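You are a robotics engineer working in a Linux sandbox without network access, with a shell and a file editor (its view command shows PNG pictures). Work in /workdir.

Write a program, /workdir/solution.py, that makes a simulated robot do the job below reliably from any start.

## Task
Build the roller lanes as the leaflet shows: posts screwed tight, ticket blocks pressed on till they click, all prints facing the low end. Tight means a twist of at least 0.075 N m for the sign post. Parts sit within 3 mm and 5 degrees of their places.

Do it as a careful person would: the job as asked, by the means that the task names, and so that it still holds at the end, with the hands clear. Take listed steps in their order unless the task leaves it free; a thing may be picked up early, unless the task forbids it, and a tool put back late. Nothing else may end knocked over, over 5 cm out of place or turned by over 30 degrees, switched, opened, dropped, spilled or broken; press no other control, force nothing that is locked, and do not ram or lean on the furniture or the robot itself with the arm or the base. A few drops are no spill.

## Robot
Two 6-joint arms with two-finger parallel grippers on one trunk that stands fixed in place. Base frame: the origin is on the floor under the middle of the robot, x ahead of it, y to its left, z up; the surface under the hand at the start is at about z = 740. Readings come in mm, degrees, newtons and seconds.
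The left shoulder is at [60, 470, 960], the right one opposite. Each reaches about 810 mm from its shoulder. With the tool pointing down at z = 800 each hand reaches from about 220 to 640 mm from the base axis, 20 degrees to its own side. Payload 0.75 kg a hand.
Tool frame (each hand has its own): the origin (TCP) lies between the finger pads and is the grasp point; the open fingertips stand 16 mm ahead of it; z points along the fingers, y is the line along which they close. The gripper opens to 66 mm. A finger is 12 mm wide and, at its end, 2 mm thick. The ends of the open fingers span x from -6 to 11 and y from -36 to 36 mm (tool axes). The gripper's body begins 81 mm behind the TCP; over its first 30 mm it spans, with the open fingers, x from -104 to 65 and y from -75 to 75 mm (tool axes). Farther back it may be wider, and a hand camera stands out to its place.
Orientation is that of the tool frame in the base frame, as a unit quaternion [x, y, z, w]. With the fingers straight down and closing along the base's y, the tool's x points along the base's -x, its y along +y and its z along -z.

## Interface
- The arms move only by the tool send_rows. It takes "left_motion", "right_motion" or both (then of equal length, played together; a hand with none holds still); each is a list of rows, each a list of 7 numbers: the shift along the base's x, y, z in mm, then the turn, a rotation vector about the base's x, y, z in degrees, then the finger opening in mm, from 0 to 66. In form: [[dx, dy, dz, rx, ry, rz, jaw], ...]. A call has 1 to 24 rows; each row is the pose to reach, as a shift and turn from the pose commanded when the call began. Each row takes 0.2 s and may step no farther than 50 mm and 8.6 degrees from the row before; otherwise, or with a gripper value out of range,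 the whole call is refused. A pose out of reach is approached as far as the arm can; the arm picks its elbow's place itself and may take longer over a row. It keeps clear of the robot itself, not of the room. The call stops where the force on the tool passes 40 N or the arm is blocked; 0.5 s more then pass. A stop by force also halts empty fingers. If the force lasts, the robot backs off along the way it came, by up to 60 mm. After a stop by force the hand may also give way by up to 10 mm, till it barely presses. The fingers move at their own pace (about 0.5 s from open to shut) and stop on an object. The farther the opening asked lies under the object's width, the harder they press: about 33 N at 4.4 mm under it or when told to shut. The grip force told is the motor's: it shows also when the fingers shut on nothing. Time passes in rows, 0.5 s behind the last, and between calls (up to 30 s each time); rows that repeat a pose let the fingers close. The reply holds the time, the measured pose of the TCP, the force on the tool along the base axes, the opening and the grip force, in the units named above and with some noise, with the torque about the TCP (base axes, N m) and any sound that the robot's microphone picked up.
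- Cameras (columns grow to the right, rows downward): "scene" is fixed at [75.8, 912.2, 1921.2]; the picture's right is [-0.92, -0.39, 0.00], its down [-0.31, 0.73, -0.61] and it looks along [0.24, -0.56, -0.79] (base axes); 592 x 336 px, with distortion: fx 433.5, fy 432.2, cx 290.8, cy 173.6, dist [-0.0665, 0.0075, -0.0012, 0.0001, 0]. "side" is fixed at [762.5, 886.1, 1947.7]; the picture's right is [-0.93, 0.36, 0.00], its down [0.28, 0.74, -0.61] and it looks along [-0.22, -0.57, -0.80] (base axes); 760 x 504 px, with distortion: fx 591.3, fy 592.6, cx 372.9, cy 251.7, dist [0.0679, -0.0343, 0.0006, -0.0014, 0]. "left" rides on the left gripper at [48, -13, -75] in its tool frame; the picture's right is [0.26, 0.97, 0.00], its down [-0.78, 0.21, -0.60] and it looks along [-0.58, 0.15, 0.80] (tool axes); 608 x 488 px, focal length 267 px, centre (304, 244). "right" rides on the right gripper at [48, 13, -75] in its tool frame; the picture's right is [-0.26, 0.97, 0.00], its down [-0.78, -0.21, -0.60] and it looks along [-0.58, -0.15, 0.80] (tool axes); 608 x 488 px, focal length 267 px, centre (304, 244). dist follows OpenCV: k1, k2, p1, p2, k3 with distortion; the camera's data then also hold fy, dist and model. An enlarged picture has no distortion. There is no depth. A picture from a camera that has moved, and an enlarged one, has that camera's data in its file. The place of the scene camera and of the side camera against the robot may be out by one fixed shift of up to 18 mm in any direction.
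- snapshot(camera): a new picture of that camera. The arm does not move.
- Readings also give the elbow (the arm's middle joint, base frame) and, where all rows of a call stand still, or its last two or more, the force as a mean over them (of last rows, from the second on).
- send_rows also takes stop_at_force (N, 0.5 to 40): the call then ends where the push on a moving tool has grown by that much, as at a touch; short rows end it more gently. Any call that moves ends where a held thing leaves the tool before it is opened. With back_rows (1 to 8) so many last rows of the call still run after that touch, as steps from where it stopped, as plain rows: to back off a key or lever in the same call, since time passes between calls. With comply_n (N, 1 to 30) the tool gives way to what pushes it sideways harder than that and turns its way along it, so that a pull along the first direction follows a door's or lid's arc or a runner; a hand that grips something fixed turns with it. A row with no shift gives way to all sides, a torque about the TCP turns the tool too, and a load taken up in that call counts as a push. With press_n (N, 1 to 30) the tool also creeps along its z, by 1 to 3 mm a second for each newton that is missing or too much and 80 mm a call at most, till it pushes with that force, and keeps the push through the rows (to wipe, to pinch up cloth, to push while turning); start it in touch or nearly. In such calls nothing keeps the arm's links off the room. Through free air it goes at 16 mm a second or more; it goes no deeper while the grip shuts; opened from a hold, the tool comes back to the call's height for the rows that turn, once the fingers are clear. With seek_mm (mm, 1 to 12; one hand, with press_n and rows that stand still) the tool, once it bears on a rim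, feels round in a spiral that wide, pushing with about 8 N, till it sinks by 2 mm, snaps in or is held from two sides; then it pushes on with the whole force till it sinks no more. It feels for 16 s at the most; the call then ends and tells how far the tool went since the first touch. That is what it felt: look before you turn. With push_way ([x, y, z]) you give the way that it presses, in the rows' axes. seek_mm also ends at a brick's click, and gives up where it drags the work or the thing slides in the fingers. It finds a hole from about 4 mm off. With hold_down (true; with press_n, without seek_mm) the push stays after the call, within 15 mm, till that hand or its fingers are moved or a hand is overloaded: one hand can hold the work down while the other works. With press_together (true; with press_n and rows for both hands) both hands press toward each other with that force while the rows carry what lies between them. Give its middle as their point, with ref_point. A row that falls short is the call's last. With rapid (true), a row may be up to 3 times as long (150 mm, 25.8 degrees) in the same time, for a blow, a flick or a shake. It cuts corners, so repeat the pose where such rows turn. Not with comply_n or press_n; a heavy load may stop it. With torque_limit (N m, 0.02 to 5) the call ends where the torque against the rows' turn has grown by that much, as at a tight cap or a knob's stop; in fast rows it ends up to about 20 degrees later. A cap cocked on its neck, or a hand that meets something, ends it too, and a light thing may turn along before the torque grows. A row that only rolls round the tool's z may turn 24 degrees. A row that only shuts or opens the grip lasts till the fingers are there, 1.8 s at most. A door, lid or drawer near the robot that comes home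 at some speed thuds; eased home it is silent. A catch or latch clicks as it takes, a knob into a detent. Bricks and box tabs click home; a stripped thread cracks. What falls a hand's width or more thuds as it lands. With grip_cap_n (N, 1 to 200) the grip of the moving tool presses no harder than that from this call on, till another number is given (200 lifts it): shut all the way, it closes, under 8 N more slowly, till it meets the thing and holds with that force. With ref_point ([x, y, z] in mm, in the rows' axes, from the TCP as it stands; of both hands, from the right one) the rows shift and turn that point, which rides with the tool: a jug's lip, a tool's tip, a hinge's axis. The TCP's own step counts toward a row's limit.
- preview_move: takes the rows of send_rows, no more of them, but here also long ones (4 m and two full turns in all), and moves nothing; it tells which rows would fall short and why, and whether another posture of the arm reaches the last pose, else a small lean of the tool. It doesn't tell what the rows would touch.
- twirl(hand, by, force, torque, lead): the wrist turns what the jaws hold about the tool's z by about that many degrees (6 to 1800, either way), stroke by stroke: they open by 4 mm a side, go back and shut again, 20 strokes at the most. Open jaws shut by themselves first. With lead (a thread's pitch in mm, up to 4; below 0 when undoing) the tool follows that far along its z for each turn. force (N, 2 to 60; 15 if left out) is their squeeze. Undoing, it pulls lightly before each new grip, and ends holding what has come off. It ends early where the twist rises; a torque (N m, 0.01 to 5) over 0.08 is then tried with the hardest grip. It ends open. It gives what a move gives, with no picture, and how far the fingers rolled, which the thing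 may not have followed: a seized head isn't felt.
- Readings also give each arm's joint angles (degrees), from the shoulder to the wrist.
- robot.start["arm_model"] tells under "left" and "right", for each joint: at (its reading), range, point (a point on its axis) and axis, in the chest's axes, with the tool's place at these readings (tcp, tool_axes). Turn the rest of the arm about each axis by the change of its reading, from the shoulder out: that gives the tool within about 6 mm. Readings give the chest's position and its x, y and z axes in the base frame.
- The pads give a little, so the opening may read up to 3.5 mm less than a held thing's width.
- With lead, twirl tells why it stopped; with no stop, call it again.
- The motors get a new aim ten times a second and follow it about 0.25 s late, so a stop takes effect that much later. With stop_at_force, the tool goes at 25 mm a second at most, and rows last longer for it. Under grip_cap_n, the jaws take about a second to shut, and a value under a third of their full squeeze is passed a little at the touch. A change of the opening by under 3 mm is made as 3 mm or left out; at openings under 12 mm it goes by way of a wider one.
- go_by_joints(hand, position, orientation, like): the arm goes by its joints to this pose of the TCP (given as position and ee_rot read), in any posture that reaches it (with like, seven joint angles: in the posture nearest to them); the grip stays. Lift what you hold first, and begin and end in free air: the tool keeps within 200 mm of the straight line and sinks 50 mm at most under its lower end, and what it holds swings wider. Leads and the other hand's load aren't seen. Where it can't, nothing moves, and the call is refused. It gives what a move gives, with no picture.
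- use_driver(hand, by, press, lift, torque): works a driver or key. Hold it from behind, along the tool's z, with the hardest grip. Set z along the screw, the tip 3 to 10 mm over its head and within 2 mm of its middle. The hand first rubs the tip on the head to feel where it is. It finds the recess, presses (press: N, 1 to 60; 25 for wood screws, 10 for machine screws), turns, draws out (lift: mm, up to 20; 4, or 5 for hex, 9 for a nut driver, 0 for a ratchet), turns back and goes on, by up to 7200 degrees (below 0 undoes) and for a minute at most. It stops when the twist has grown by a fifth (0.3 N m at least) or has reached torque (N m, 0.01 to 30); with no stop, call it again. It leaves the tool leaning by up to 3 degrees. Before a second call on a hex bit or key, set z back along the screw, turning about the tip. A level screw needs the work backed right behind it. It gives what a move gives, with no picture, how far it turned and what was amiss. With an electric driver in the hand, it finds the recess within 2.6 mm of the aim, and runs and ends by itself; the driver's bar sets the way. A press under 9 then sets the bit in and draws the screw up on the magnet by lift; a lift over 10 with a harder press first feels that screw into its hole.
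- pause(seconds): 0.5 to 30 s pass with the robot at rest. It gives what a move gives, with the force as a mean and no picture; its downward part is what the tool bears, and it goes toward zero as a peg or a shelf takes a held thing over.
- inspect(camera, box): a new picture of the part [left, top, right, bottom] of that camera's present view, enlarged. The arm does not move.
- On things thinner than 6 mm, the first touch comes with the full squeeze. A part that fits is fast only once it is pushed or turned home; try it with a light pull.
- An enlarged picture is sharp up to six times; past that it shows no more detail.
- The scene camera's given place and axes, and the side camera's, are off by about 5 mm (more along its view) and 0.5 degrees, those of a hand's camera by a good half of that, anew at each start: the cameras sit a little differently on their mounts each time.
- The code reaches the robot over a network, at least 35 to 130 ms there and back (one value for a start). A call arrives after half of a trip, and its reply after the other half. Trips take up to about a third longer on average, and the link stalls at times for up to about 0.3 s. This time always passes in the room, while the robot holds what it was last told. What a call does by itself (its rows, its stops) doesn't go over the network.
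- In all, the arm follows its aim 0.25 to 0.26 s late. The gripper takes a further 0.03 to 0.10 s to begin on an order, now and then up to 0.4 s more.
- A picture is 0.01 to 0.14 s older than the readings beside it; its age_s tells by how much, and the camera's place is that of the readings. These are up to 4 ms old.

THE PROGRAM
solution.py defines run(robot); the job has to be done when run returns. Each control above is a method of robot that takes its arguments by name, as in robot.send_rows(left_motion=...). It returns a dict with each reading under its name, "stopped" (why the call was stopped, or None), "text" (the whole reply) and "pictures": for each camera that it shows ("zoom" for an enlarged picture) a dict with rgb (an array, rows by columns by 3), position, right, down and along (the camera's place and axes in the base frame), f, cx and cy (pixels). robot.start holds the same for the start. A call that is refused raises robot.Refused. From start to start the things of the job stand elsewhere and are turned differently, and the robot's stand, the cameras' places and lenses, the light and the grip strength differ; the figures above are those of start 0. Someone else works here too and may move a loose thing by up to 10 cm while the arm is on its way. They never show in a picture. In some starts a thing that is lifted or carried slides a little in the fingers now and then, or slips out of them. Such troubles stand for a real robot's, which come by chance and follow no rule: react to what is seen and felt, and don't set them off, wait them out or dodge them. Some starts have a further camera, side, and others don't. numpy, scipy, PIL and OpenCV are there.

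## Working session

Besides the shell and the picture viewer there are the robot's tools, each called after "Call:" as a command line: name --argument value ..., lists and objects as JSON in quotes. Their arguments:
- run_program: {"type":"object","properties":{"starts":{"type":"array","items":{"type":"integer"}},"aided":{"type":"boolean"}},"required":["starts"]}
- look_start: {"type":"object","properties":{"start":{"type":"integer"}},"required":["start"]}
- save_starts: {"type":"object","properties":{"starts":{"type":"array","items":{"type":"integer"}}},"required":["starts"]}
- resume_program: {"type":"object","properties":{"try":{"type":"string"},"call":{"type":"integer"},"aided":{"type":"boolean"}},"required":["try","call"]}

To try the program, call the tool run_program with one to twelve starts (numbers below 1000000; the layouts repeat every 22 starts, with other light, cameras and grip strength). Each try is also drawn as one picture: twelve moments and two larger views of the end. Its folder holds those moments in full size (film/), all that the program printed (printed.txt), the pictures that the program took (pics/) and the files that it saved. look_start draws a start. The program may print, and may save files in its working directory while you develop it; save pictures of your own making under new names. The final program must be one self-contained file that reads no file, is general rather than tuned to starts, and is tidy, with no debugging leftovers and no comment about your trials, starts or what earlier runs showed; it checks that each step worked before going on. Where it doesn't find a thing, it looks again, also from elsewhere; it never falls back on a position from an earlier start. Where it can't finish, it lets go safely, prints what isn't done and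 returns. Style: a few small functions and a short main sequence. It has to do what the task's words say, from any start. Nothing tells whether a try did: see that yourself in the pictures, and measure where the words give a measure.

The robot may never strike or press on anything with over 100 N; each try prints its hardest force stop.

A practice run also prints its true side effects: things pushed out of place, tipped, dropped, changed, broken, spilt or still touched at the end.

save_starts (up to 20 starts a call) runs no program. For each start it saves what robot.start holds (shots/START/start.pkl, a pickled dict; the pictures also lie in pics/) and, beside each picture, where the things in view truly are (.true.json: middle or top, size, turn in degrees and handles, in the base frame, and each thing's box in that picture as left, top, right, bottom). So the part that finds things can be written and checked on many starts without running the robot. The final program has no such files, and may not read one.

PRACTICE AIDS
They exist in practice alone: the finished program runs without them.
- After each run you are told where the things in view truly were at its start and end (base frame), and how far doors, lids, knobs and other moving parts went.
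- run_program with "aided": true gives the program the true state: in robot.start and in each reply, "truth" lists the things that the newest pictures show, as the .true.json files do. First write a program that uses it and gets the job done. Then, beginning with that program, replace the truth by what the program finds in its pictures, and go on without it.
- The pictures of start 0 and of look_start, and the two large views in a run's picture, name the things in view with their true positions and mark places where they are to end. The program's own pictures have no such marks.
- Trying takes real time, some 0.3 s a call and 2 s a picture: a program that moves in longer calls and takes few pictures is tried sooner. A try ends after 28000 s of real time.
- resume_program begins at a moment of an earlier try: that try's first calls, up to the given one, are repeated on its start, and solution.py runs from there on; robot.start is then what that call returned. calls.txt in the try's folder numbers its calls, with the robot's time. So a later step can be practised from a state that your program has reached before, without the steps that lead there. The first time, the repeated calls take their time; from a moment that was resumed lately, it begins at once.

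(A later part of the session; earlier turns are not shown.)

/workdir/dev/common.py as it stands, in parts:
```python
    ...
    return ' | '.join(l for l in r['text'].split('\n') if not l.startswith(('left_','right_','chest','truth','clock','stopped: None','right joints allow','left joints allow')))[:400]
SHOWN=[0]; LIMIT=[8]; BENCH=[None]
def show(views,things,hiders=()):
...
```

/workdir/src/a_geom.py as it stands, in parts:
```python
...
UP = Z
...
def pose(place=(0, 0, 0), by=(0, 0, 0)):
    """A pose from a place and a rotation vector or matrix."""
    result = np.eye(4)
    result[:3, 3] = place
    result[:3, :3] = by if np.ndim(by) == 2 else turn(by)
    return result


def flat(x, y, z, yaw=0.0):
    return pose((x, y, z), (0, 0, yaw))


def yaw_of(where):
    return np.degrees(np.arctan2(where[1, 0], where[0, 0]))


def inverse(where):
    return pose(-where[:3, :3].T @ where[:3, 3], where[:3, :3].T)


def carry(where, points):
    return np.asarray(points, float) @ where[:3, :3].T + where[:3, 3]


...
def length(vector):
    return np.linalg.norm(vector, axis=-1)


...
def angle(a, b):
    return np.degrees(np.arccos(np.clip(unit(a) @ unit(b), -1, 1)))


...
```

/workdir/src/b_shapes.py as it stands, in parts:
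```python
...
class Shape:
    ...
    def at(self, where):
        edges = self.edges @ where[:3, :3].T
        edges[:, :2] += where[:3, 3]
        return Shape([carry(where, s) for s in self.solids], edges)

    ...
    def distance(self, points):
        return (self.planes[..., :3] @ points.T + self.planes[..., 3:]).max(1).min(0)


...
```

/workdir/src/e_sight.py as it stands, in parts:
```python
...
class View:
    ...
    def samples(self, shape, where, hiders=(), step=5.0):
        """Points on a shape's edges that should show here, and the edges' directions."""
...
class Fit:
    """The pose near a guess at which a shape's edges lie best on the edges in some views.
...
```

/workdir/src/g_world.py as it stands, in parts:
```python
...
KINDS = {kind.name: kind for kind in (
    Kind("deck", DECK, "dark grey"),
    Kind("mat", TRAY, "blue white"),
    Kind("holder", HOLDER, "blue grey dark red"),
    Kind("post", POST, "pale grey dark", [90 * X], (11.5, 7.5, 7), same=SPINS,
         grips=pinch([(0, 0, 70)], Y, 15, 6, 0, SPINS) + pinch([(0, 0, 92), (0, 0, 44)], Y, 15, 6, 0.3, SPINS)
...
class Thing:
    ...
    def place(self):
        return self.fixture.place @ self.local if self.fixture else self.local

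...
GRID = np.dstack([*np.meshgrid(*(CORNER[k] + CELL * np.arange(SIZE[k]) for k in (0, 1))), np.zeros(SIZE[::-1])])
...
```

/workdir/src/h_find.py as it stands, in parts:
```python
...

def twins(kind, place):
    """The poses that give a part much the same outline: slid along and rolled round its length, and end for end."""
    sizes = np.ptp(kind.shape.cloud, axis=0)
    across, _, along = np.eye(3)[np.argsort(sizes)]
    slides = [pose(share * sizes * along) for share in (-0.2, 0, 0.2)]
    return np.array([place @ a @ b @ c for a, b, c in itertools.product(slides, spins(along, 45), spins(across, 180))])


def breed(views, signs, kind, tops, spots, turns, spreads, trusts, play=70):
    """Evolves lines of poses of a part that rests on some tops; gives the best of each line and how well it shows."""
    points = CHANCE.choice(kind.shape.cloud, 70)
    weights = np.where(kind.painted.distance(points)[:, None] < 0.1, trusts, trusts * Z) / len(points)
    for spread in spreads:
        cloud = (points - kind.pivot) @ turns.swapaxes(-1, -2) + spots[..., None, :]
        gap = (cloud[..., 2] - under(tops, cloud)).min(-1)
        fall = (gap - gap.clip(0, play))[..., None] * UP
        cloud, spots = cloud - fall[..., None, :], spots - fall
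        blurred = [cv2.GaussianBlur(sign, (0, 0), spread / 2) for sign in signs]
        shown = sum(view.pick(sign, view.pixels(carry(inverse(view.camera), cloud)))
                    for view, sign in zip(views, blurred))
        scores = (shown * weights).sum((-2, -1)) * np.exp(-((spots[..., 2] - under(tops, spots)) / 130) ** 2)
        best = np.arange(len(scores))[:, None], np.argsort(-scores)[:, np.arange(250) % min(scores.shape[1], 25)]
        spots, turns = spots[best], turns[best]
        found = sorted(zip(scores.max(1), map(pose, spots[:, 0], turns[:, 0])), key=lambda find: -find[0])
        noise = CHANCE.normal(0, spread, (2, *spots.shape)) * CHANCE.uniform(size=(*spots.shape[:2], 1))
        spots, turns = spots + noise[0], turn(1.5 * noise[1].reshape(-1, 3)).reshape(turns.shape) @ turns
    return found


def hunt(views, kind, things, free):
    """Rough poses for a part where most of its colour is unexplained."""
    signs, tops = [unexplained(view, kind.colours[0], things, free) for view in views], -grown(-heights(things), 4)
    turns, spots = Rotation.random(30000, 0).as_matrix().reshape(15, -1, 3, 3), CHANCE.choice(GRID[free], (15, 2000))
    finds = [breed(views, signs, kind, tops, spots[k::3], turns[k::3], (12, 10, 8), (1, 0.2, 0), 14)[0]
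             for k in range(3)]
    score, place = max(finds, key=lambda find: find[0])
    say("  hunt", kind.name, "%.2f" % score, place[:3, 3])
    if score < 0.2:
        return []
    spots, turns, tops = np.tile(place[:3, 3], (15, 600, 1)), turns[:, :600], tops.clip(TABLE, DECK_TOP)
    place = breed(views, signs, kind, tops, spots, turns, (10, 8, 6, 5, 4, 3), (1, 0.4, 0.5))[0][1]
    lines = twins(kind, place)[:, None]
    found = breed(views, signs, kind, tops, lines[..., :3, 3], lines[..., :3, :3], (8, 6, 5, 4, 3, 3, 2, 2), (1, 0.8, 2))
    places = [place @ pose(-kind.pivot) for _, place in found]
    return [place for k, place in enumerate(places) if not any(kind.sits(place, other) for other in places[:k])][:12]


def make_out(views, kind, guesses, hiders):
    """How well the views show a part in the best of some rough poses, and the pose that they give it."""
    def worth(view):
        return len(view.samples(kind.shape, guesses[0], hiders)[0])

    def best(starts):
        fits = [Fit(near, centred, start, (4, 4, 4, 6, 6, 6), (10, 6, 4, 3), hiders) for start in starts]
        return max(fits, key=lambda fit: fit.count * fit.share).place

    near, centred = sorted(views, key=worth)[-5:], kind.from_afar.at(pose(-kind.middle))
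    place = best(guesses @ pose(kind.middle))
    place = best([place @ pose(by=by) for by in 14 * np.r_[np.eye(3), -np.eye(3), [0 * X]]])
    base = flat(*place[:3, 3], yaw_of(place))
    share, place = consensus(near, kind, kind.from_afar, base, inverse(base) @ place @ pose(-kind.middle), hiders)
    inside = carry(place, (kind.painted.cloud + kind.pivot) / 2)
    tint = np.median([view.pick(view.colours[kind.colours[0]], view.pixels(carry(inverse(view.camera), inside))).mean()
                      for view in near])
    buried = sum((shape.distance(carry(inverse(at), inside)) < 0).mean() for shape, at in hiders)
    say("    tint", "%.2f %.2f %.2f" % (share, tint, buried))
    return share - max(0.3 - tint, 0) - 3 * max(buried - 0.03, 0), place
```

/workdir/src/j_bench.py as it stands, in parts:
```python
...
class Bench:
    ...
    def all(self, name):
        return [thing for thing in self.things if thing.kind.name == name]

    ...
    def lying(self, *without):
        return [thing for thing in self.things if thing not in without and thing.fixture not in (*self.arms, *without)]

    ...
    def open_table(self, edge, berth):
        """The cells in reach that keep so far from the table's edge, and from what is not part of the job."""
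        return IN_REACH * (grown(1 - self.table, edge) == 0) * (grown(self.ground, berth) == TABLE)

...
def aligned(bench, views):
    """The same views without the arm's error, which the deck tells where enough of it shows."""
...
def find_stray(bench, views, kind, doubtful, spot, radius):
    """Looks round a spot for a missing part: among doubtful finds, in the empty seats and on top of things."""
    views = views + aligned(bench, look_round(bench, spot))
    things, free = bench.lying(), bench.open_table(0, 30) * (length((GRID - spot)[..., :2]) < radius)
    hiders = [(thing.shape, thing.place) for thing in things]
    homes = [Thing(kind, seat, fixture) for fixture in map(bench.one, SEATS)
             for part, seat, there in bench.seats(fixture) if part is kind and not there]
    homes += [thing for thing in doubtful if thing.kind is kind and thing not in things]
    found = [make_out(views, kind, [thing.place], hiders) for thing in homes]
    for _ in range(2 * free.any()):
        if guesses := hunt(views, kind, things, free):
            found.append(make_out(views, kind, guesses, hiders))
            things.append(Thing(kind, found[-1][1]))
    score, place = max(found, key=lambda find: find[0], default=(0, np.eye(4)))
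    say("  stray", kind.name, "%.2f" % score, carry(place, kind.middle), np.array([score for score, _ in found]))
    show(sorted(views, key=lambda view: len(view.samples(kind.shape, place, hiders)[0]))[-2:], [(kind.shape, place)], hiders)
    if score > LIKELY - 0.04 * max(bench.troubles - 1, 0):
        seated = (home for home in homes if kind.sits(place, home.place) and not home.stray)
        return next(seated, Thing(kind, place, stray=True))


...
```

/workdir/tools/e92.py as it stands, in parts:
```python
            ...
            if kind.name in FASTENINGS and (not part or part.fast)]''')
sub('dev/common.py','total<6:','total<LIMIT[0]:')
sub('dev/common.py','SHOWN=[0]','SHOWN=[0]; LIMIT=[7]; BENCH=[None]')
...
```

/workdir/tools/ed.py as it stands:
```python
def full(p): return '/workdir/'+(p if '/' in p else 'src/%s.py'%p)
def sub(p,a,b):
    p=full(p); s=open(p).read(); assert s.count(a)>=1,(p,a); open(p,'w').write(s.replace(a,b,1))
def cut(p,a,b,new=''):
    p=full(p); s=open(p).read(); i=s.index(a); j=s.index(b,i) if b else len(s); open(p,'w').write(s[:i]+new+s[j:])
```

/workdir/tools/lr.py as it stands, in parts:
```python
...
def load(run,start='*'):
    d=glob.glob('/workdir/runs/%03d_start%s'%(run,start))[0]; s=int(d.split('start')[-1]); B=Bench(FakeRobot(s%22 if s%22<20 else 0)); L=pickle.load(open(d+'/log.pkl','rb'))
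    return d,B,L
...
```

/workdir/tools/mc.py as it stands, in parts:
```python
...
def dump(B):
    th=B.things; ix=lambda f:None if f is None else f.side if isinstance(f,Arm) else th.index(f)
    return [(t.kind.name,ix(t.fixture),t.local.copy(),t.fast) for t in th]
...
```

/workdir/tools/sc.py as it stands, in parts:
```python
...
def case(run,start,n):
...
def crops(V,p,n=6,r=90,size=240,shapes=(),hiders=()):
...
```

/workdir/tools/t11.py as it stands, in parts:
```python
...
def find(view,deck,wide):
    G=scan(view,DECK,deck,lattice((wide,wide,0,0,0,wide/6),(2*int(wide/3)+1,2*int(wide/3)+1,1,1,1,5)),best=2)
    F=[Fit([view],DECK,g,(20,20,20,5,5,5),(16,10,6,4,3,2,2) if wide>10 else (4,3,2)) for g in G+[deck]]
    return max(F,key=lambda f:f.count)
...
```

View /workdir/tmp/m.jpg

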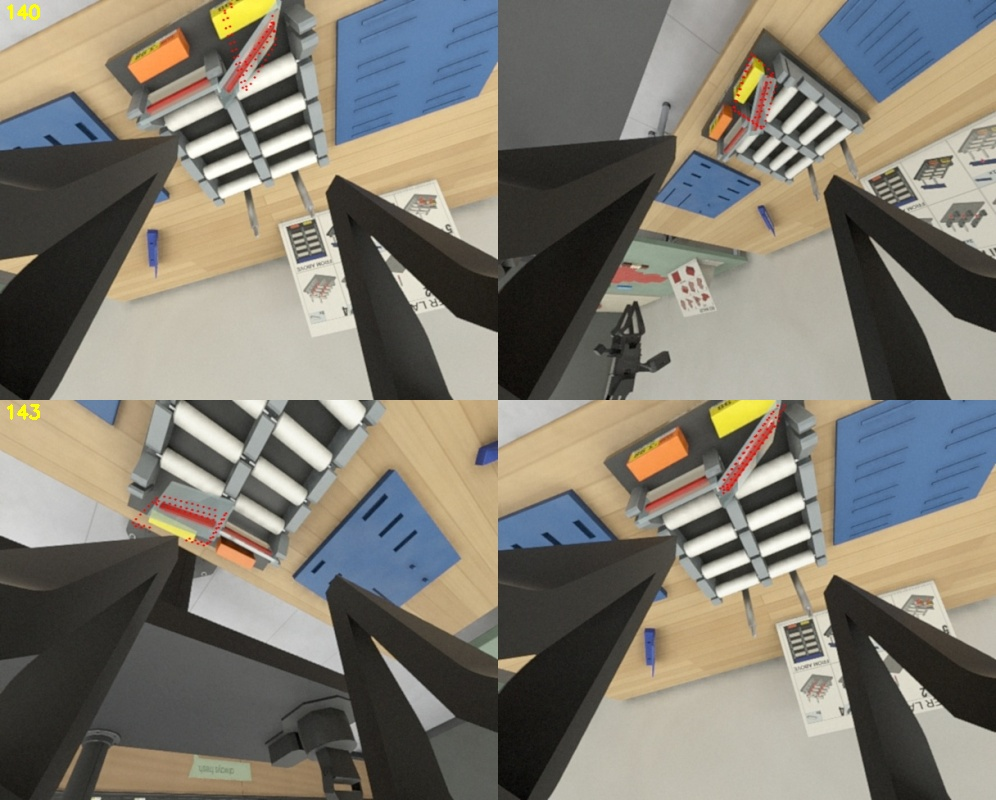

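```bash
cd /workdir/tools; cat hb.py; cat hb.sh; sed -n '/^class View/,$p' ../src/e_sight.py
```

```text
"""hunt benchmark: hb.py part parts seeds"""
from sc import *
CASES=[(122,58,'rail',(419,97,769)),(122,140,'orange block',(418,-68,755)),(27,32,'rail',(434,-24,770)),(27,53,'roller',(398,-55,772)),(27,67,'roller',(377,135,751)),
(29,23,'rail',(479,-90,801)),(29,46,'roller',(516,-6,773)),(29,109,'yellow block',(293,-11,778)),(29,122,'orange block',(297,-107,777)),(29,132,'stop',(317,-17,790)),(29,150,'stop',(317,-17,790)),(29,151,'stop',(317,-17,790)),(29,154,'stop',(317,-17,790)),
(29,171,'header',(576,-70,782)),(34,28,'post',(569,73,769)),(40,36,'rail',(476,-5,774)),(40,69,'roller',(339,44,803)),(40,98,'roller',(339,44,803)),(42,13,'post',(503,227,769)),(42,35,'post',(503,227,769))]
def prepared(start,n):
    B,V=case(51,start,n); f='../tmp/al_%d_%d.pkl'%(start,n)
    if not os.path.exists(f): pickle.dump([v.read for v in aligned(B,V)],open(f,'wb'))
    for v,r in zip(V,pickle.load(open(f,'rb'))): v.read=r
    return B,V
if __name__=='__main__':
    part,parts,seeds=map(int,sys.argv[1:4])
    for start,n,name,p in [c for c in CASES if not sys.argv[4:] or c[2] in sys.argv[4:]][part::parts]:
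        B,V=prepared(start,n); kind=KINDS[name]; things=B.lying(); hid=[(t.shape,t.place) for t in things]; p=np.array(p,float); res=[]; t0=time.time()
        for seed in range(seeds):
            G['CHANCE']=np.random.default_rng(seed)
            g=hunt(V,kind,things,B.open_table(0,30)*(length((GRID-p-(20,20,0))[...,:2])<220))
            s,place=make_out(V,kind,g,hid) if g else (0,np.eye(4)); res.append('%.2f/%d'%(s,length(carry(place,kind.middle)-p)))
        print(start,n,name,*res,'%ds'%((time.time()-t0)/seeds),flush=True)
#!/bin/bash
export OMP_NUM_THREADS=1 OPENBLAS_NUM_THREADS=1
python3 hb.py 0 2 "$@" > ../tmp/a.txt 2>&1 & python3 hb.py 1 2 "$@" > ../tmp/b.txt 2>&1; wait; sort -k3,3 ../tmp/a.txt ../tmp/b.txt | tr '\n' '|'
class View:
    """A picture from a hand camera, with the place that the arm's calibration gives it."""

    def __init__(self, arm, picture):
        self.arm, self.read, self.width, self.rgb = arm, arm.read, arm.width, picture["rgb"]
        self.focal, self.centre = picture["f"], np.array([picture["cx"], picture["cy"]]) - 0.5
        self.size = np.array(self.rgb.shape[1::-1])
        axes = Rotation.from_matrix(np.column_stack([picture[k] for k in ("right", "down", "along")]))
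        arm.mounts.append(step_of(inverse(arm.forward(arm.read)) @ pose(picture["position"], axes.as_matrix())))
        self.blind = fingers(self.width)
        self.smooth = cv2.GaussianBlur(self.rgb.astype(np.float32), (0, 0), 0.8)

    @property
    def tool(self):
        return self.arm.forward(self.read + self.arm.offsets)

    @property
    def camera(self):
        return self.tool @ self.arm.lens

    def pixels(self, points):
        """Where points given in the camera's frame show."""
        return points[..., :2] / np.maximum(points[..., 2:], 1.0) * self.focal + self.centre

    def cover(self, shape, where):
        """The pixels that a shape covers, from its pose in the camera's frame."""
        mask = np.zeros(self.size[::-1], np.uint8)
        for solid in shape.solids:
            cv2.fillConvexPoly(mask, cv2.convexHull(self.pixels(carry(where, solid)).astype(np.int32)), 1)
        return mask

    @cached_property
    def clear(self):
        """The pixels that the fingers, and what they hold, leave free."""
        mask = self.cover(self.blind, inverse(self.arm.lens))
        mask[[0, -1]] = mask[:, [0, -1]] = 1
        return cv2.dilate(mask, np.ones((7, 7), np.uint8)) == 0

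    def behind(self, load):
        """The same view, blind where a held part shows."""
        view = copy(self)
        if load:
            view.blind += load.shape.at(load.local)
            vars(view).pop("clear", None)
        return view

    def pick(self, image, pixels):
        column, row = np.moveaxis(np.clip(np.rint(pixels), 0, self.size - 1).astype(int), -1, 0)
        return image[row, column]

    def shows(self, points):
        return (points[..., 2] > 15) & self.pick(self.clear, self.pixels(points))

    def samples(self, shape, where, hiders=(), step=5.0):
        """Points on a shape's edges that should show here, and the edges' directions."""
        local = inverse(self.camera) @ where
        eye = inverse(local)[:3, 3]
        a, b, one, other = shape.edges.transpose(1, 0, 2)
        live = ((a - eye) * one).sum(1) * ((a - eye) * other).sum(1) <= 0
        a, b = a[live], b[live]
        near, far = carry(local, a), carry(local, b)
        spans = length(np.cross(near, far)) / np.maximum(length(near + far) / 2, 60) ** 2 * self.focal
        ends = np.cumsum(spans)
        marks = np.arange(step / 2, ends[-1], step)
        edge = np.searchsorted(ends, marks)
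        points = b[edge] + ((ends[edge] - marks) / spans[edge])[:, None] * (a - b)[edge]
        keep = self.shows(carry(local, points))
        for other_shape, other_place in [(shape, where), *hiders]:
            into = inverse(other_place) @ where
            keep[keep] = ~other_shape.hides(carry(into, eye), carry(into, points[keep]))
        return points[keep], unit(b - a)[edge][keep]

    def across(self, local, points, along):
        """The pixels of edge points and the edges' normals in the picture."""
        at = self.pixels(carry(local, points))
        way = unit(self.pixels(carry(local, points + along)) - at)
        return at, way[:, ::-1] * [-1, 1]

    def nearest_edges(self, at, normal, reach):
        """For each pixel the best edge along its normal, and how plain that edge is."""
        steps = np.arange(-reach - 1.5, reach + 1.6, 0.5)
        spots = at[:, None] + steps[:, None] * normal[:, None]
        sideways = normal[:, None, ::-1] * [1.5, -1.5]
        colours = np.mean([cv2.remap(self.smooth, (spots + k * sideways).astype(np.float32), None, cv2.INTER_LINEAR,
                                     borderMode=cv2.BORDER_REPLICATE) for k in (-1, 0, 1)], axis=0)
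        change = length(colours[:, 2:] - colours[:, :-2])
        before, middle, after = change[:, :-2], change[:, 1:-1], change[:, 2:]
        contrast = middle / (colours[:, 2:-2].mean(2) + 25)
        worth = ((middle >= before) & (middle > after) & (contrast > 0.035)) * np.sqrt(contrast.clip(0, 0.4))
        best = np.arange(len(at)), (worth * np.exp(-(steps[2:-2] / reach) ** 2)).argmax(1)
        bend = np.minimum(before[best] - 2 * middle[best] + after[best], -1e-6)
        shift = steps[2:-2][best[1]] + (0.25 * (before[best] - after[best]) / bend).clip(-0.5, 0.5)
        return at + shift[:, None] * normal, (worth[best] > 0) * np.minimum(contrast[best] / 0.12, 1)

    @property
    def tints(self):
        """Red and blue against green, and the green itself, as logarithms."""
        return np.log(self.smooth + 4) @ np.float32([[1, 0, 0], [-1, -1, 1], [0, 1, 0]])

    @cached_property
    def colours(self):
        """Masks of the colours of the job, with the table's wood for a white balance."""
        wooden = (abs(self.tints - self.arm.wood) < (0.12, 0.15, 0.7)).all(2)
        wood = np.median(self.tints[wooden], 0) if wooden.mean() > 0.08 else self.arm.wood
        red, blue, light = np.moveaxis(self.tints - wood + (0.2, -0.32, 0), 2, 0)
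        plain = (abs(red + 0.02) < 0.12) & (abs(blue) < 0.13) | (self.smooth.min(2) > 240)
        warm = red + 0.1 * (self.smooth[..., 0] > 245)
        masks = dict(wood=(abs(red - 0.2) < 0.12) & (abs(blue + 0.34) < 0.17), white=plain & (light > 0.1),
                     grey=plain & (abs(light + 0.25) < 0.5), dark=plain & (light < -0.5), blue=abs(blue - 0.4) < 0.2,
                     navy=blue > 0.62, yellow=(blue < -0.3) & (blue + 3 * red < -0.22),
                     orange=(blue < -0.33) & (warm > 0.36) & (warm - blue / 2 > 0.6),
                     red=(blue > -0.2) & (red > 0.3), pale=plain & (light > -0.5))
        for printed in ("navy", "yellow", "orange"):
            masks[printed] = cv2.morphologyEx(np.uint8(masks[printed]), cv2.MORPH_CLOSE, np.ones((21, 21))) > 0
        return masks

    @cached_property
    def slopes(self):
        """The strongest colour change at each pixel, as a vector of length up to 1."""
        change = np.stack([cv2.Sobel(self.smooth, -1, 1 - k, k) / 8 for k in (0, 1)], -1)
        change = np.take_along_axis(change, length(change).argmax(2)[..., None, None], 2)[:, :, 0]
        contrast = length(change) / (self.smooth.mean(2) + 25)
        return unit(change) * ((contrast - 0.01) / 0.05).clip(0, 1)[..., None]


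def balance(arm, views):
    """Takes the warmest of the large areas on the table to be wood, for the white balance of an arm's camera."""
    spots = corners(range(300, 800, 8), range(-700, 700, 8), [TABLE])
    seen = [(view, carry(inverse(view.camera), spots)) for view in views if view.arm is arm]
    tints = np.vstack([view.pick(view.tints, view.pixels(points[view.shows(points)])) for view, points in seen])
    tenths = np.array_split(tints[np.argsort(tints[:, 0] - tints[:, 1])], 10)
    arm.wood = np.median(tenths[7], 0)


class Fit:
    """The pose near a guess at which a shape's edges lie best on the edges in some views.

    spread says how far off the guess may be, in mm and degrees along the shape's own axes.
    """

    def __init__(self, views, shape, guess, spread, reaches=(6, 4, 3, 2), hiders=()):
        self.place, self.share, self.count = guess, 0.0, 0
        self.knowledge = prior = np.diag(1 / np.square(spread, dtype=float))
        for reach in reaches:
            self.pairs = [p for p in (self.match(view, shape, hiders, reach) for view in views) if p]
            if not self.pairs:
                return
            for _ in range(4):
                miss, slope, plain = (np.concatenate(x) for x in zip(*(self.misses(*p) for p in self.pairs)))
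                weight = plain / (1 + (miss / (0.3 * reach)) ** 2) ** 2
                self.knowledge = slope.T * weight @ slope + prior
                pull = slope.T * weight @ miss - prior @ step_of(inverse(guess) @ self.place)
                self.place = stepped(self.place, np.linalg.solve(self.knowledge, pull))
            self.weight, self.count = weight, int(np.sum((plain > 0) & (abs(miss) < 1)))
            self.share = self.count / len(miss)

    def match(self, view, shape, hiders, reach):
        points, along = view.samples(shape, self.place, hiders)
        if len(points):
            at, normal = view.across(inverse(view.camera) @ self.place, points, along)
            return (view, points, normal, *view.nearest_edges(at, normal, reach))

    def misses(self, view, points, normal, found, plain):
        local = inverse(view.camera) @ self.place
        seen = carry(local, points)
        slope = np.c_[normal, -(normal * seen[:, :2]).sum(1) / seen[:, 2]] * view.focal / seen[:, 2:] @ local[:3, :3]
        return ((found - view.pixels(seen)) * normal).sum(1), np.c_[slope, np.radians(np.cross(points, slope))], plain


def scan(view, shape, guess, steps, hiders=(), best=2):
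    """Those steps from a guess that put the shape's edges best on the picture's."""
    points, along = view.samples(shape, guess, hiders)
    if len(points) < 8:
        return []
    points, along = (x[::len(points) // 150 + 1] for x in (points, along))
    local = inverse(view.camera) @ guess
    turns = local[:3, :3] @ turn(steps[:, 3:])
    seen = points @ turns.transpose(0, 2, 1) + carry(local, steps[:, :3])[:, None]
    at = view.pixels(seen)
    way = unit(view.pixels(seen + along @ turns.transpose(0, 2, 1)) - at)
    slope = view.pick(view.slopes, at)
    agree = abs(way[..., 0] * slope[..., 1] - way[..., 1] * slope[..., 0]) - abs((way * slope).sum(2))
    score, found = (agree * view.pick(view.clear, at)).mean(1), []
    for _ in range(best):
        k = score.argmax()
        found.append(stepped(guess, steps[k]))
        score[length(at - at[k]).mean(1) < 3] = -1
    return found


def lattice(spread, counts):
    return np.array(list(itertools.product(*(np.linspace(-s, s, n) if n > 1 else [0] for s, n in zip(spread, counts)))))


def flat_lattice(shift, shifts, yaw, yaws):
    return lattice((shift, shift, 0, 0, 0, yaw), (shifts, shifts, 1, 1, 1, yaws))
```

```bash
cd /workdir/tools; cat > t170.py <<'E'
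from sc import *
CASES=[(52,148,140,(351,48,804)),(52,148,143,(351,48,804)),(52,148,147,(360,52,805)),(52,148,149,(360,52,805)),(52,148,153,(371,58,791)),(51,29,132,(317,-17,790))]
def prepared(run,start,n):
    B,V=case(run,start,n); f='../tmp/al_%d_%d.pkl'%(start,n)
    if not os.path.exists(f): pickle.dump([v.read for v in aligned(B,V)],open(f,'wb'))
    for v,r in zip(V,pickle.load(open(f,'rb'))): v.read=r
    return B,V
if __name__=='__main__':
  for run,start,n,p in CASES:
    B,V=prepared(run,start,n); kind=KINDS['stop']; things=B.lying(); hid=[(t.shape,t.place) for t in things]; p=np.array(p,float)
    g=hunt(V,kind,things,B.open_table(0,30)*(length((GRID-p-(20,20,0))[...,:2])<220)); s,place=make_out(V,kind,g,hid)
    print(n,'%.2f'%s,carry(place,kind.middle)-p,'guesses',[int(length(carry(x,kind.middle)-p)) for x in g])
    near=sorted(V,key=lambda v:len(v.samples(kind.shape,g[0],hid)[0]))[-5:]; c=kind.shape.at(pose(-kind.pivot)); o=[]
    for r in range(0,360,20):
        f=Fit(near,c,place@pose(kind.pivot)@pose(by=r*X),(4,4,4,6,6,6),(6,4,3),hid); o.append('%d:%.2f*%d/%d'%(r,f.share,f.count,length(carry(f.place,kind.middle-kind.pivot)-p)))
    print('   ',*o)
E
python3 t170.py
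```

```text
140 0.72 [-13.28   4.12  14.3 ] guesses [24, 22, 30, 15, 17, 20, 18, 12, 13, 14, 31, 13]
    0:0.47*183/19 20:0.32*118/19 40:0.39*156/18 60:0.37*146/16 80:0.32*128/14 100:0.31*124/13 120:0.39*162/10 140:0.41*173/7 160:0.43*165/7 180:0.49*192/4 200:0.43*153/7 220:0.37*128/11 240:0.39*134/13 260:0.30*119/15 280:0.40*155/16 300:0.38*167/18 320:0.44*192/20 340:0.39*168/22
143 0.62 [-10.6    4.48   7.72] guesses [14, 18, 15, 52, 22, 22, 20, 23, 26, 20, 20, 19]
    0:0.56*214/14 20:0.37*134/15 40:0.32*127/13 60:0.38*146/11 80:0.35*137/11 100:0.34*132/9 120:0.39*172/7 140:0.44*168/10 160:0.49*185/9 180:0.55*203/9 200:0.37*127/11 220:0.36*127/12 240:0.33*119/14 260:0.42*166/13 280:0.42*166/14 300:0.42*183/18 320:0.47*193/19 340:0.33*135/19
147 0.63 [-10.05  -2.72   4.23] guesses [36, 10, 37, 37, 21, 24, 36, 8, 30, 9, 8, 23]
    0:0.49*146/10 20:0.32*93/9 40:0.24*65/10 60:0.28*81/13 80:0.39*115/16 100:0.37*105/19 120:0.32*92/24 140:0.26*75/26 160:0.31*99/29 180:0.40*123/32 200:0.26*79/32 220:0.24*73/33 240:0.26*77/31 260:0.34*103/29 280:0.32*94/25 300:0.33*98/22 320:0.30*90/19 340:0.37*112/16
149 0.42 [-4.63  9.32  8.42] guesses [31, 3, 6, 7, 28, 31, 13, 6, 8, 22, 35, 27]
    0:0.31*107/14 20:0.33*115/18 40:0.22*83/23 60:0.25*94/25 80:0.28*91/25 100:0.32*106/26 120:0.16*53/25 140:0.25*91/24 160:0.25*95/26 180:0.29*99/22 200:0.26*93/19 220:0.24*77/15 240:0.26*85/13 260:0.30*108/8 280:0.36*119/5 300:0.22*78/1 320:0.35*120/4 340:0.33*117/8
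153 0.73 [ 1.25 -0.56  0.18] guesses [22, 25, 25, 23, 27, 1, 21, 11, 19, 23, 20, 26]
    0:0.73*287/1 20:0.67*255/2 40:0.60*239/6 60:0.43*140/10 80:0.47*151/12 100:0.53*167/18 120:0.52*160/17 140:0.34*111/20 160:0.41*154/23 180:0.44*167/23 200:0.46*171/23 220:0.39*146/23 240:0.39*152/22 260:0.37*136/20 280:0.49*162/13 300:0.37*141/13 320:0.30*118/6 340:0.73*295/1
132 0.79 [ 0.43 -0.1  -2.21] guesses [5, 11, 8, 9, 21, 10, 11, 12, 21, 3, 8, 22]
    0:0.71*251/2 20:0.69*239/2 40:0.35*136/5 60:0.24*89/9 80:0.35*118/13 100:0.52*167/15 120:0.30*103/19 140:0.37*130/22 160:0.41*136/21 180:0.43*145/22 200:0.35*124/22 220:0.31*112/20 240:0.31*95/23 260:0.41*125/20 280:0.52*165/15 300:0.34*98/11 320:0.32*115/6 340:0.73*260/1
```

```bash
cd /workdir/tools; cat > t171.py <<'E'
from t170 import *
rows=[]
for run,start,n,p in CASES[0:4:2]:
    B,V=prepared(run,start,n); kind=KINDS['stop']; things=B.lying(); hid=[(t.shape,t.place) for t in things]; p=np.array(p,float)
    g=hunt(V,kind,things,B.open_table(0,30)*(length((GRID-p-(20,20,0))[...,:2])<220)); s,place=make_out(V,kind,g,hid)
    near=sorted(V,key=lambda v:len(v.samples(kind.shape,g[0],hid)[0]))[-5:]; c=kind.shape.at(pose(-kind.middle)); F=[]
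    for r in range(0,360,15):
      for sl in (-6,0,6):
        st=place@pose(by=r*X); st[:3,3]=p
        F.append(Fit(near,c,st@pose(sl*X),(4,4,4,6,6,6),(6,4,3,2),hid))
    F.sort(key=lambda f:-f.share*f.count); print(n,[('%.2f'%f.share,f.count,(f.place[:3,3]-p).round(),int(angle(f.place[:3,2],UP))) for f in F[:4]])
    rows.append(crops(near,p,5,70,280,[(c,F[0].place)],hid))
cv2.imwrite('../tmp/m.jpg',np.vstack(rows))
E
python3 t171.py
```

```text
140 [('0.50', 211, array([ 1., -2., -1.]), 49), ('0.50', 209, array([ 0., -1., -1.]), 32), ('0.45', 179, array([ 2., -5.,  1.]), 24), ('0.44', 183, array([ 2., -6.,  2.]), 133)]
147 [('0.41', 120, array([ 1., -1.,  7.]), 95), ('0.40', 114, array([0., 1., 2.]), 95), ('0.41', 103, array([-1.,  5., -5.]), 94), ('0.39', 106, array([-1.,  7., -4.]), 98)]
```

View /workdir/tmp/m.jpg

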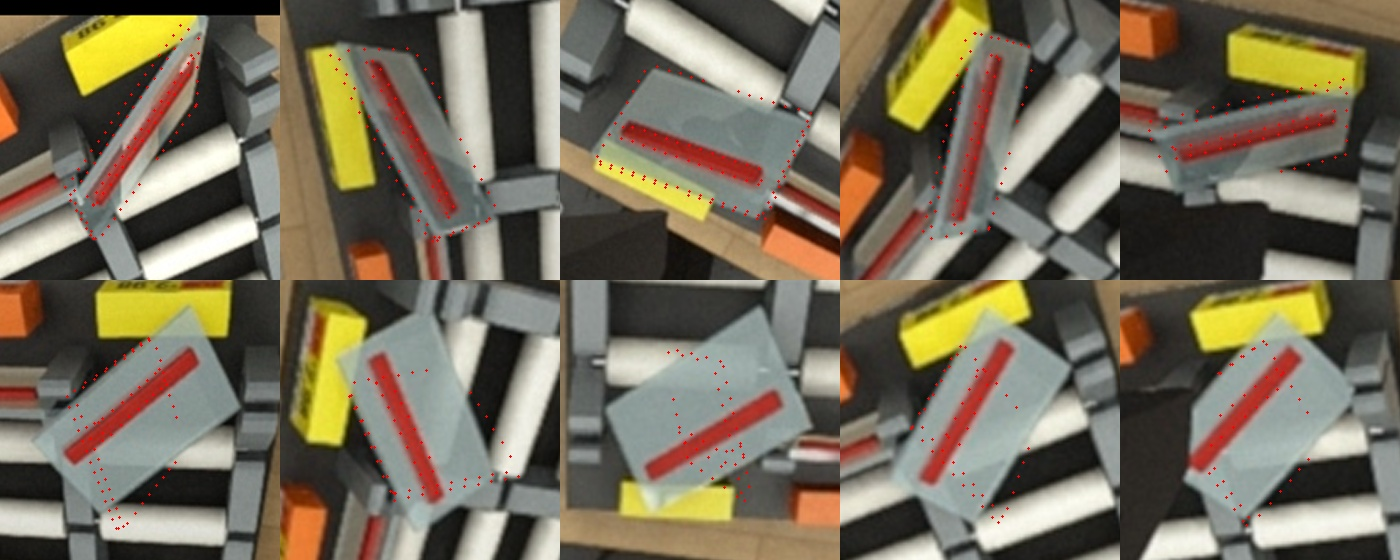

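```bash
cd /workdir/tools; python3 - <<'E'
from ed import *
sub('h_find','''    weights = np.where(kind.painted.distance(points)[:, None] < 0.1, trusts, trusts * Z) / len(points)
''','''    weights = np.where(kind.painted.distance(points)[:, None] < 0.1, 1, Z)
    weights = weights / weights.sum(0) * trusts
''')
E
cat > t172.py <<'E'
from t170 import *
for run,start,n,p in (CASES+[(51,29,150,(317,-17,790)),(51,29,154,(317,-17,790))])[int(sys.argv[1])::2]:
    B,V=prepared(run,start,n); kind=KINDS['stop']; things=B.lying(); hid=[(t.shape,t.place) for t in things]; p=np.array(p,float); res=[]
    for seed in range(int(sys.argv[2])):
        G['CHANCE']=np.random.default_rng(seed)
        g=hunt(V,kind,things,B.open_table(0,30)*(length((GRID-p-(20,20,0))[...,:2])<220)); s,place=make_out(V,kind,g,hid); res.append('%.2f/%d/%d'%(s,length(carry(place,kind.middle)-p),angle(place[:3,2],UP)))
    print(start,n,*res,flush=True)
E
cat > two.sh <<'E'
#!/bin/bash
export OMP_NUM_THREADS=1 OPENBLAS_NUM_THREADS=1
f=$1; shift; python3 $f 0 "$@" > ../tmp/a.txt 2>&1 & python3 $f 1 "$@" > ../tmp/b.txt 2>&1; wait; sort ../tmp/a.txt ../tmp/b.txt
E
chmod +x two.sh; time ./two.sh t172.py 4
```

```text
148 140 0.62/24/134 0.74/1/45 0.67/26/134 0.74/19/150
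148 143 0.73/1/45 0.73/1/45 0.66/18/145 0.69/13/141
148 147 0.49/6/88 0.51/32/93 0.51/32/93 0.65/10/11
148 149 0.72/1/70 0.59/11/22 0.46/5/97 0.58/10/22
148 153 0.75/1/97 0.69/1/97 0.75/1/97 0.74/1/97
29 132 0.79/1/79 0.79/1/80 0.76/1/80 0.78/1/80
29 150 0.67/2/81 0.68/2/81 0.67/0/79 0.66/0/79
29 154 0.66/2/82 0.71/3/81 0.65/2/82 0.69/2/81
real	4m14.157s
user	8m0.359s
sys	0m14.598s
```

```bash
cd /workdir/tools; python3 - <<'E'
from ed import *
sub('h_find','''kind.from_afar.at(pose(-kind.middle))
    place = best(guesses @ pose(kind.middle))
''','''kind.from_afar.at(pose(-kind.pivot))
    place = best(guesses @ pose(kind.pivot))
    if len(guesses) > 1:
        place = best(twins(kind, place, [0]))
''')
sub('h_find','inverse(base) @ place @ pose(-kind.middle), hiders)','inverse(base) @ place @ pose(-kind.pivot), hiders)')
sub('h_find','def twins(kind, place):','def twins(kind, place, shares):')
sub('h_find','for share in (-0.2, 0, 0.2)]','for share in shares]')
sub('h_find','lines = twins(kind, place)[:, None]','lines = twins(kind, place, (-0.2, 0, 0.2))[:, None]')
E
time ./two.sh t172.py 4
```

```text
148 140 0.65/26/136 0.72/1/45 0.63/24/134 0.71/16/148
148 143 0.72/1/45 0.73/1/45 0.71/21/154 0.23/11/128
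148 147 0.49/5/88 0.57/15/84 0.62/9/73 0.72/1/70
148 149 0.72/2/73 0.72/1/70 0.45/8/97 0.72/1/70
148 153 0.73/1/97 0.69/1/96 0.74/1/97 0.74/1/97
29 132 0.79/1/79 0.78/0/79 0.76/1/79 0.77/1/80
29 150 0.68/1/81 0.67/2/81 0.67/2/81 0.66/3/81
29 154 0.67/1/80 0.69/2/81 0.67/2/81 0.68/2/81
real	4m19.291s
user	8m12.274s
sys	0m15.218s
```

```bash
cd /workdir/tools; python3 - <<'E'
from ed import *
cut('h_find','    def best(starts):','    base = flat(*place[:3, 3], yaw_of(place))','''    def best(starts):
        fits = [Fit(near, centred, start, (4, 4, 4, 6, 6, 6), (10, 6, 4, 3), hiders) for start in starts]
        return [fit.place for fit in sorted(fits, key=lambda fit: -fit.count * fit.share)]

    near, centred = sorted(views, key=worth)[-5:], kind.from_afar.at(pose(-kind.pivot))
    places = best(guesses @ pose(kind.pivot))
    if len(places) > 1:
        places = best([*places[1:5], *twins(kind, places[0], [0])])
    for count in (6, 1):
        places = best([place @ pose(by=by) for place in places[:count] for by in 14 * np.array([0 * X, X, -X, Y, -Y, Z, -Z])])
    place = places[0]
''')
E
time ./two.sh t172.py 4
```

```text
148 140 0.73/1/45 0.72/1/45 0.72/0/45 0.72/1/45
148 143 0.71/1/45 0.73/1/45 0.74/1/45 0.69/22/145
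148 147 0.63/10/23 0.59/12/78 0.65/8/68 0.72/1/71
148 149 0.73/1/70 0.72/1/70 0.46/11/46 0.72/1/70
148 153 0.74/1/97 0.69/1/96 0.74/1/97 0.72/1/97
29 132 0.80/1/79 0.76/2/80 0.76/1/80 0.78/1/80
29 150 0.71/1/80 0.67/2/81 0.65/0/79 0.68/1/79
29 154 0.67/1/79 0.68/2/81 0.68/1/80 0.71/2/80
real	4m46.926s
user	9m5.111s
sys	0m13.879s
```

```bash
cd /workdir/tools; python3 - <<'E'
from ed import *
sub('h_find','''    for count in (6, 1):
        places = best([place @ pose(by=by) for place in places[:count] for by in 14 * np.array([0 * X, X, -X, Y, -Y, Z, -Z])])
''','''    for count in (6, 1):
        places = best([place @ pose(by=14 * way) for place in places[:count] for way in (0 * X, X, -X, Y, -Y, Z, -Z)])
''')
sub('j_bench','''    score, place = max(found, key=lambda find: find[0], default=(0, np.eye(4)))
''','''    found = [(score, place) for score, place in found
             if all(length(carry(place - known.place, kind.pivot)) > 10 for known in bench.all(kind.name))]
    score, place = max(found, key=lambda find: find[0], default=(0, np.eye(4)))
''')
sub('dev/common.py','LIMIT=[8]','LIMIT=[16]')
E
time ./hb.sh 2 rail roller post header "yellow block" "orange block"
```

```text
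29 171 header 0.74/11 1.00/1 19s|122 140 orange block 0.99/0 0.99/0 16s|29 122 orange block 0.99/0 0.96/0 17s|34 28 post 0.73/3 0.75/4 16s|42 13 post 0.94/2 0.90/3 16s|42 35 post 0.93/3 0.91/2 16s|122 58 rail 0.68/0 0.78/0 19s|27 32 rail 0.86/0 0.85/0 19s|29 23 rail 0.87/2 0.85/2 19s|40 36 rail 0.88/0 0.89/0 20s|27 53 roller 0.88/0 0.88/0 16s|27 67 roller 0.81/0 0.82/0 16s|29 46 roller 0.86/0 0.87/0 14s|40 69 roller 0.83/8 0.83/8 16s|40 98 roller 0.89/6 0.88/5 16s|29 109 yellow block 1.01/0 1.01/1 17s|
real	4m47.811s
user	9m1.232s
sys	0m14.773s
```

```bash
cd /workdir; cat build.sh; ./build.sh dev/common.py; tail -3 solution.py; df -h . | tail -1; du -sh runs; pkill -f mem.txt
```

```text
#!/bin/bash
cd /workdir
cat src/*.py "$@" > solution.py
python3 -m py_compile solution.py && rm -rf __pycache__
def peek(A,name):
    if 'truth' in A.robot.start:
        T=A.robot.snapshot(camera='scene')['truth']; say('      TRUE',[(t['centre'],t['yaw'],t['tilt']) for t in T if t['name']==name])
/dev/vda        252G   25G   57G  31% /
16G	runs
```

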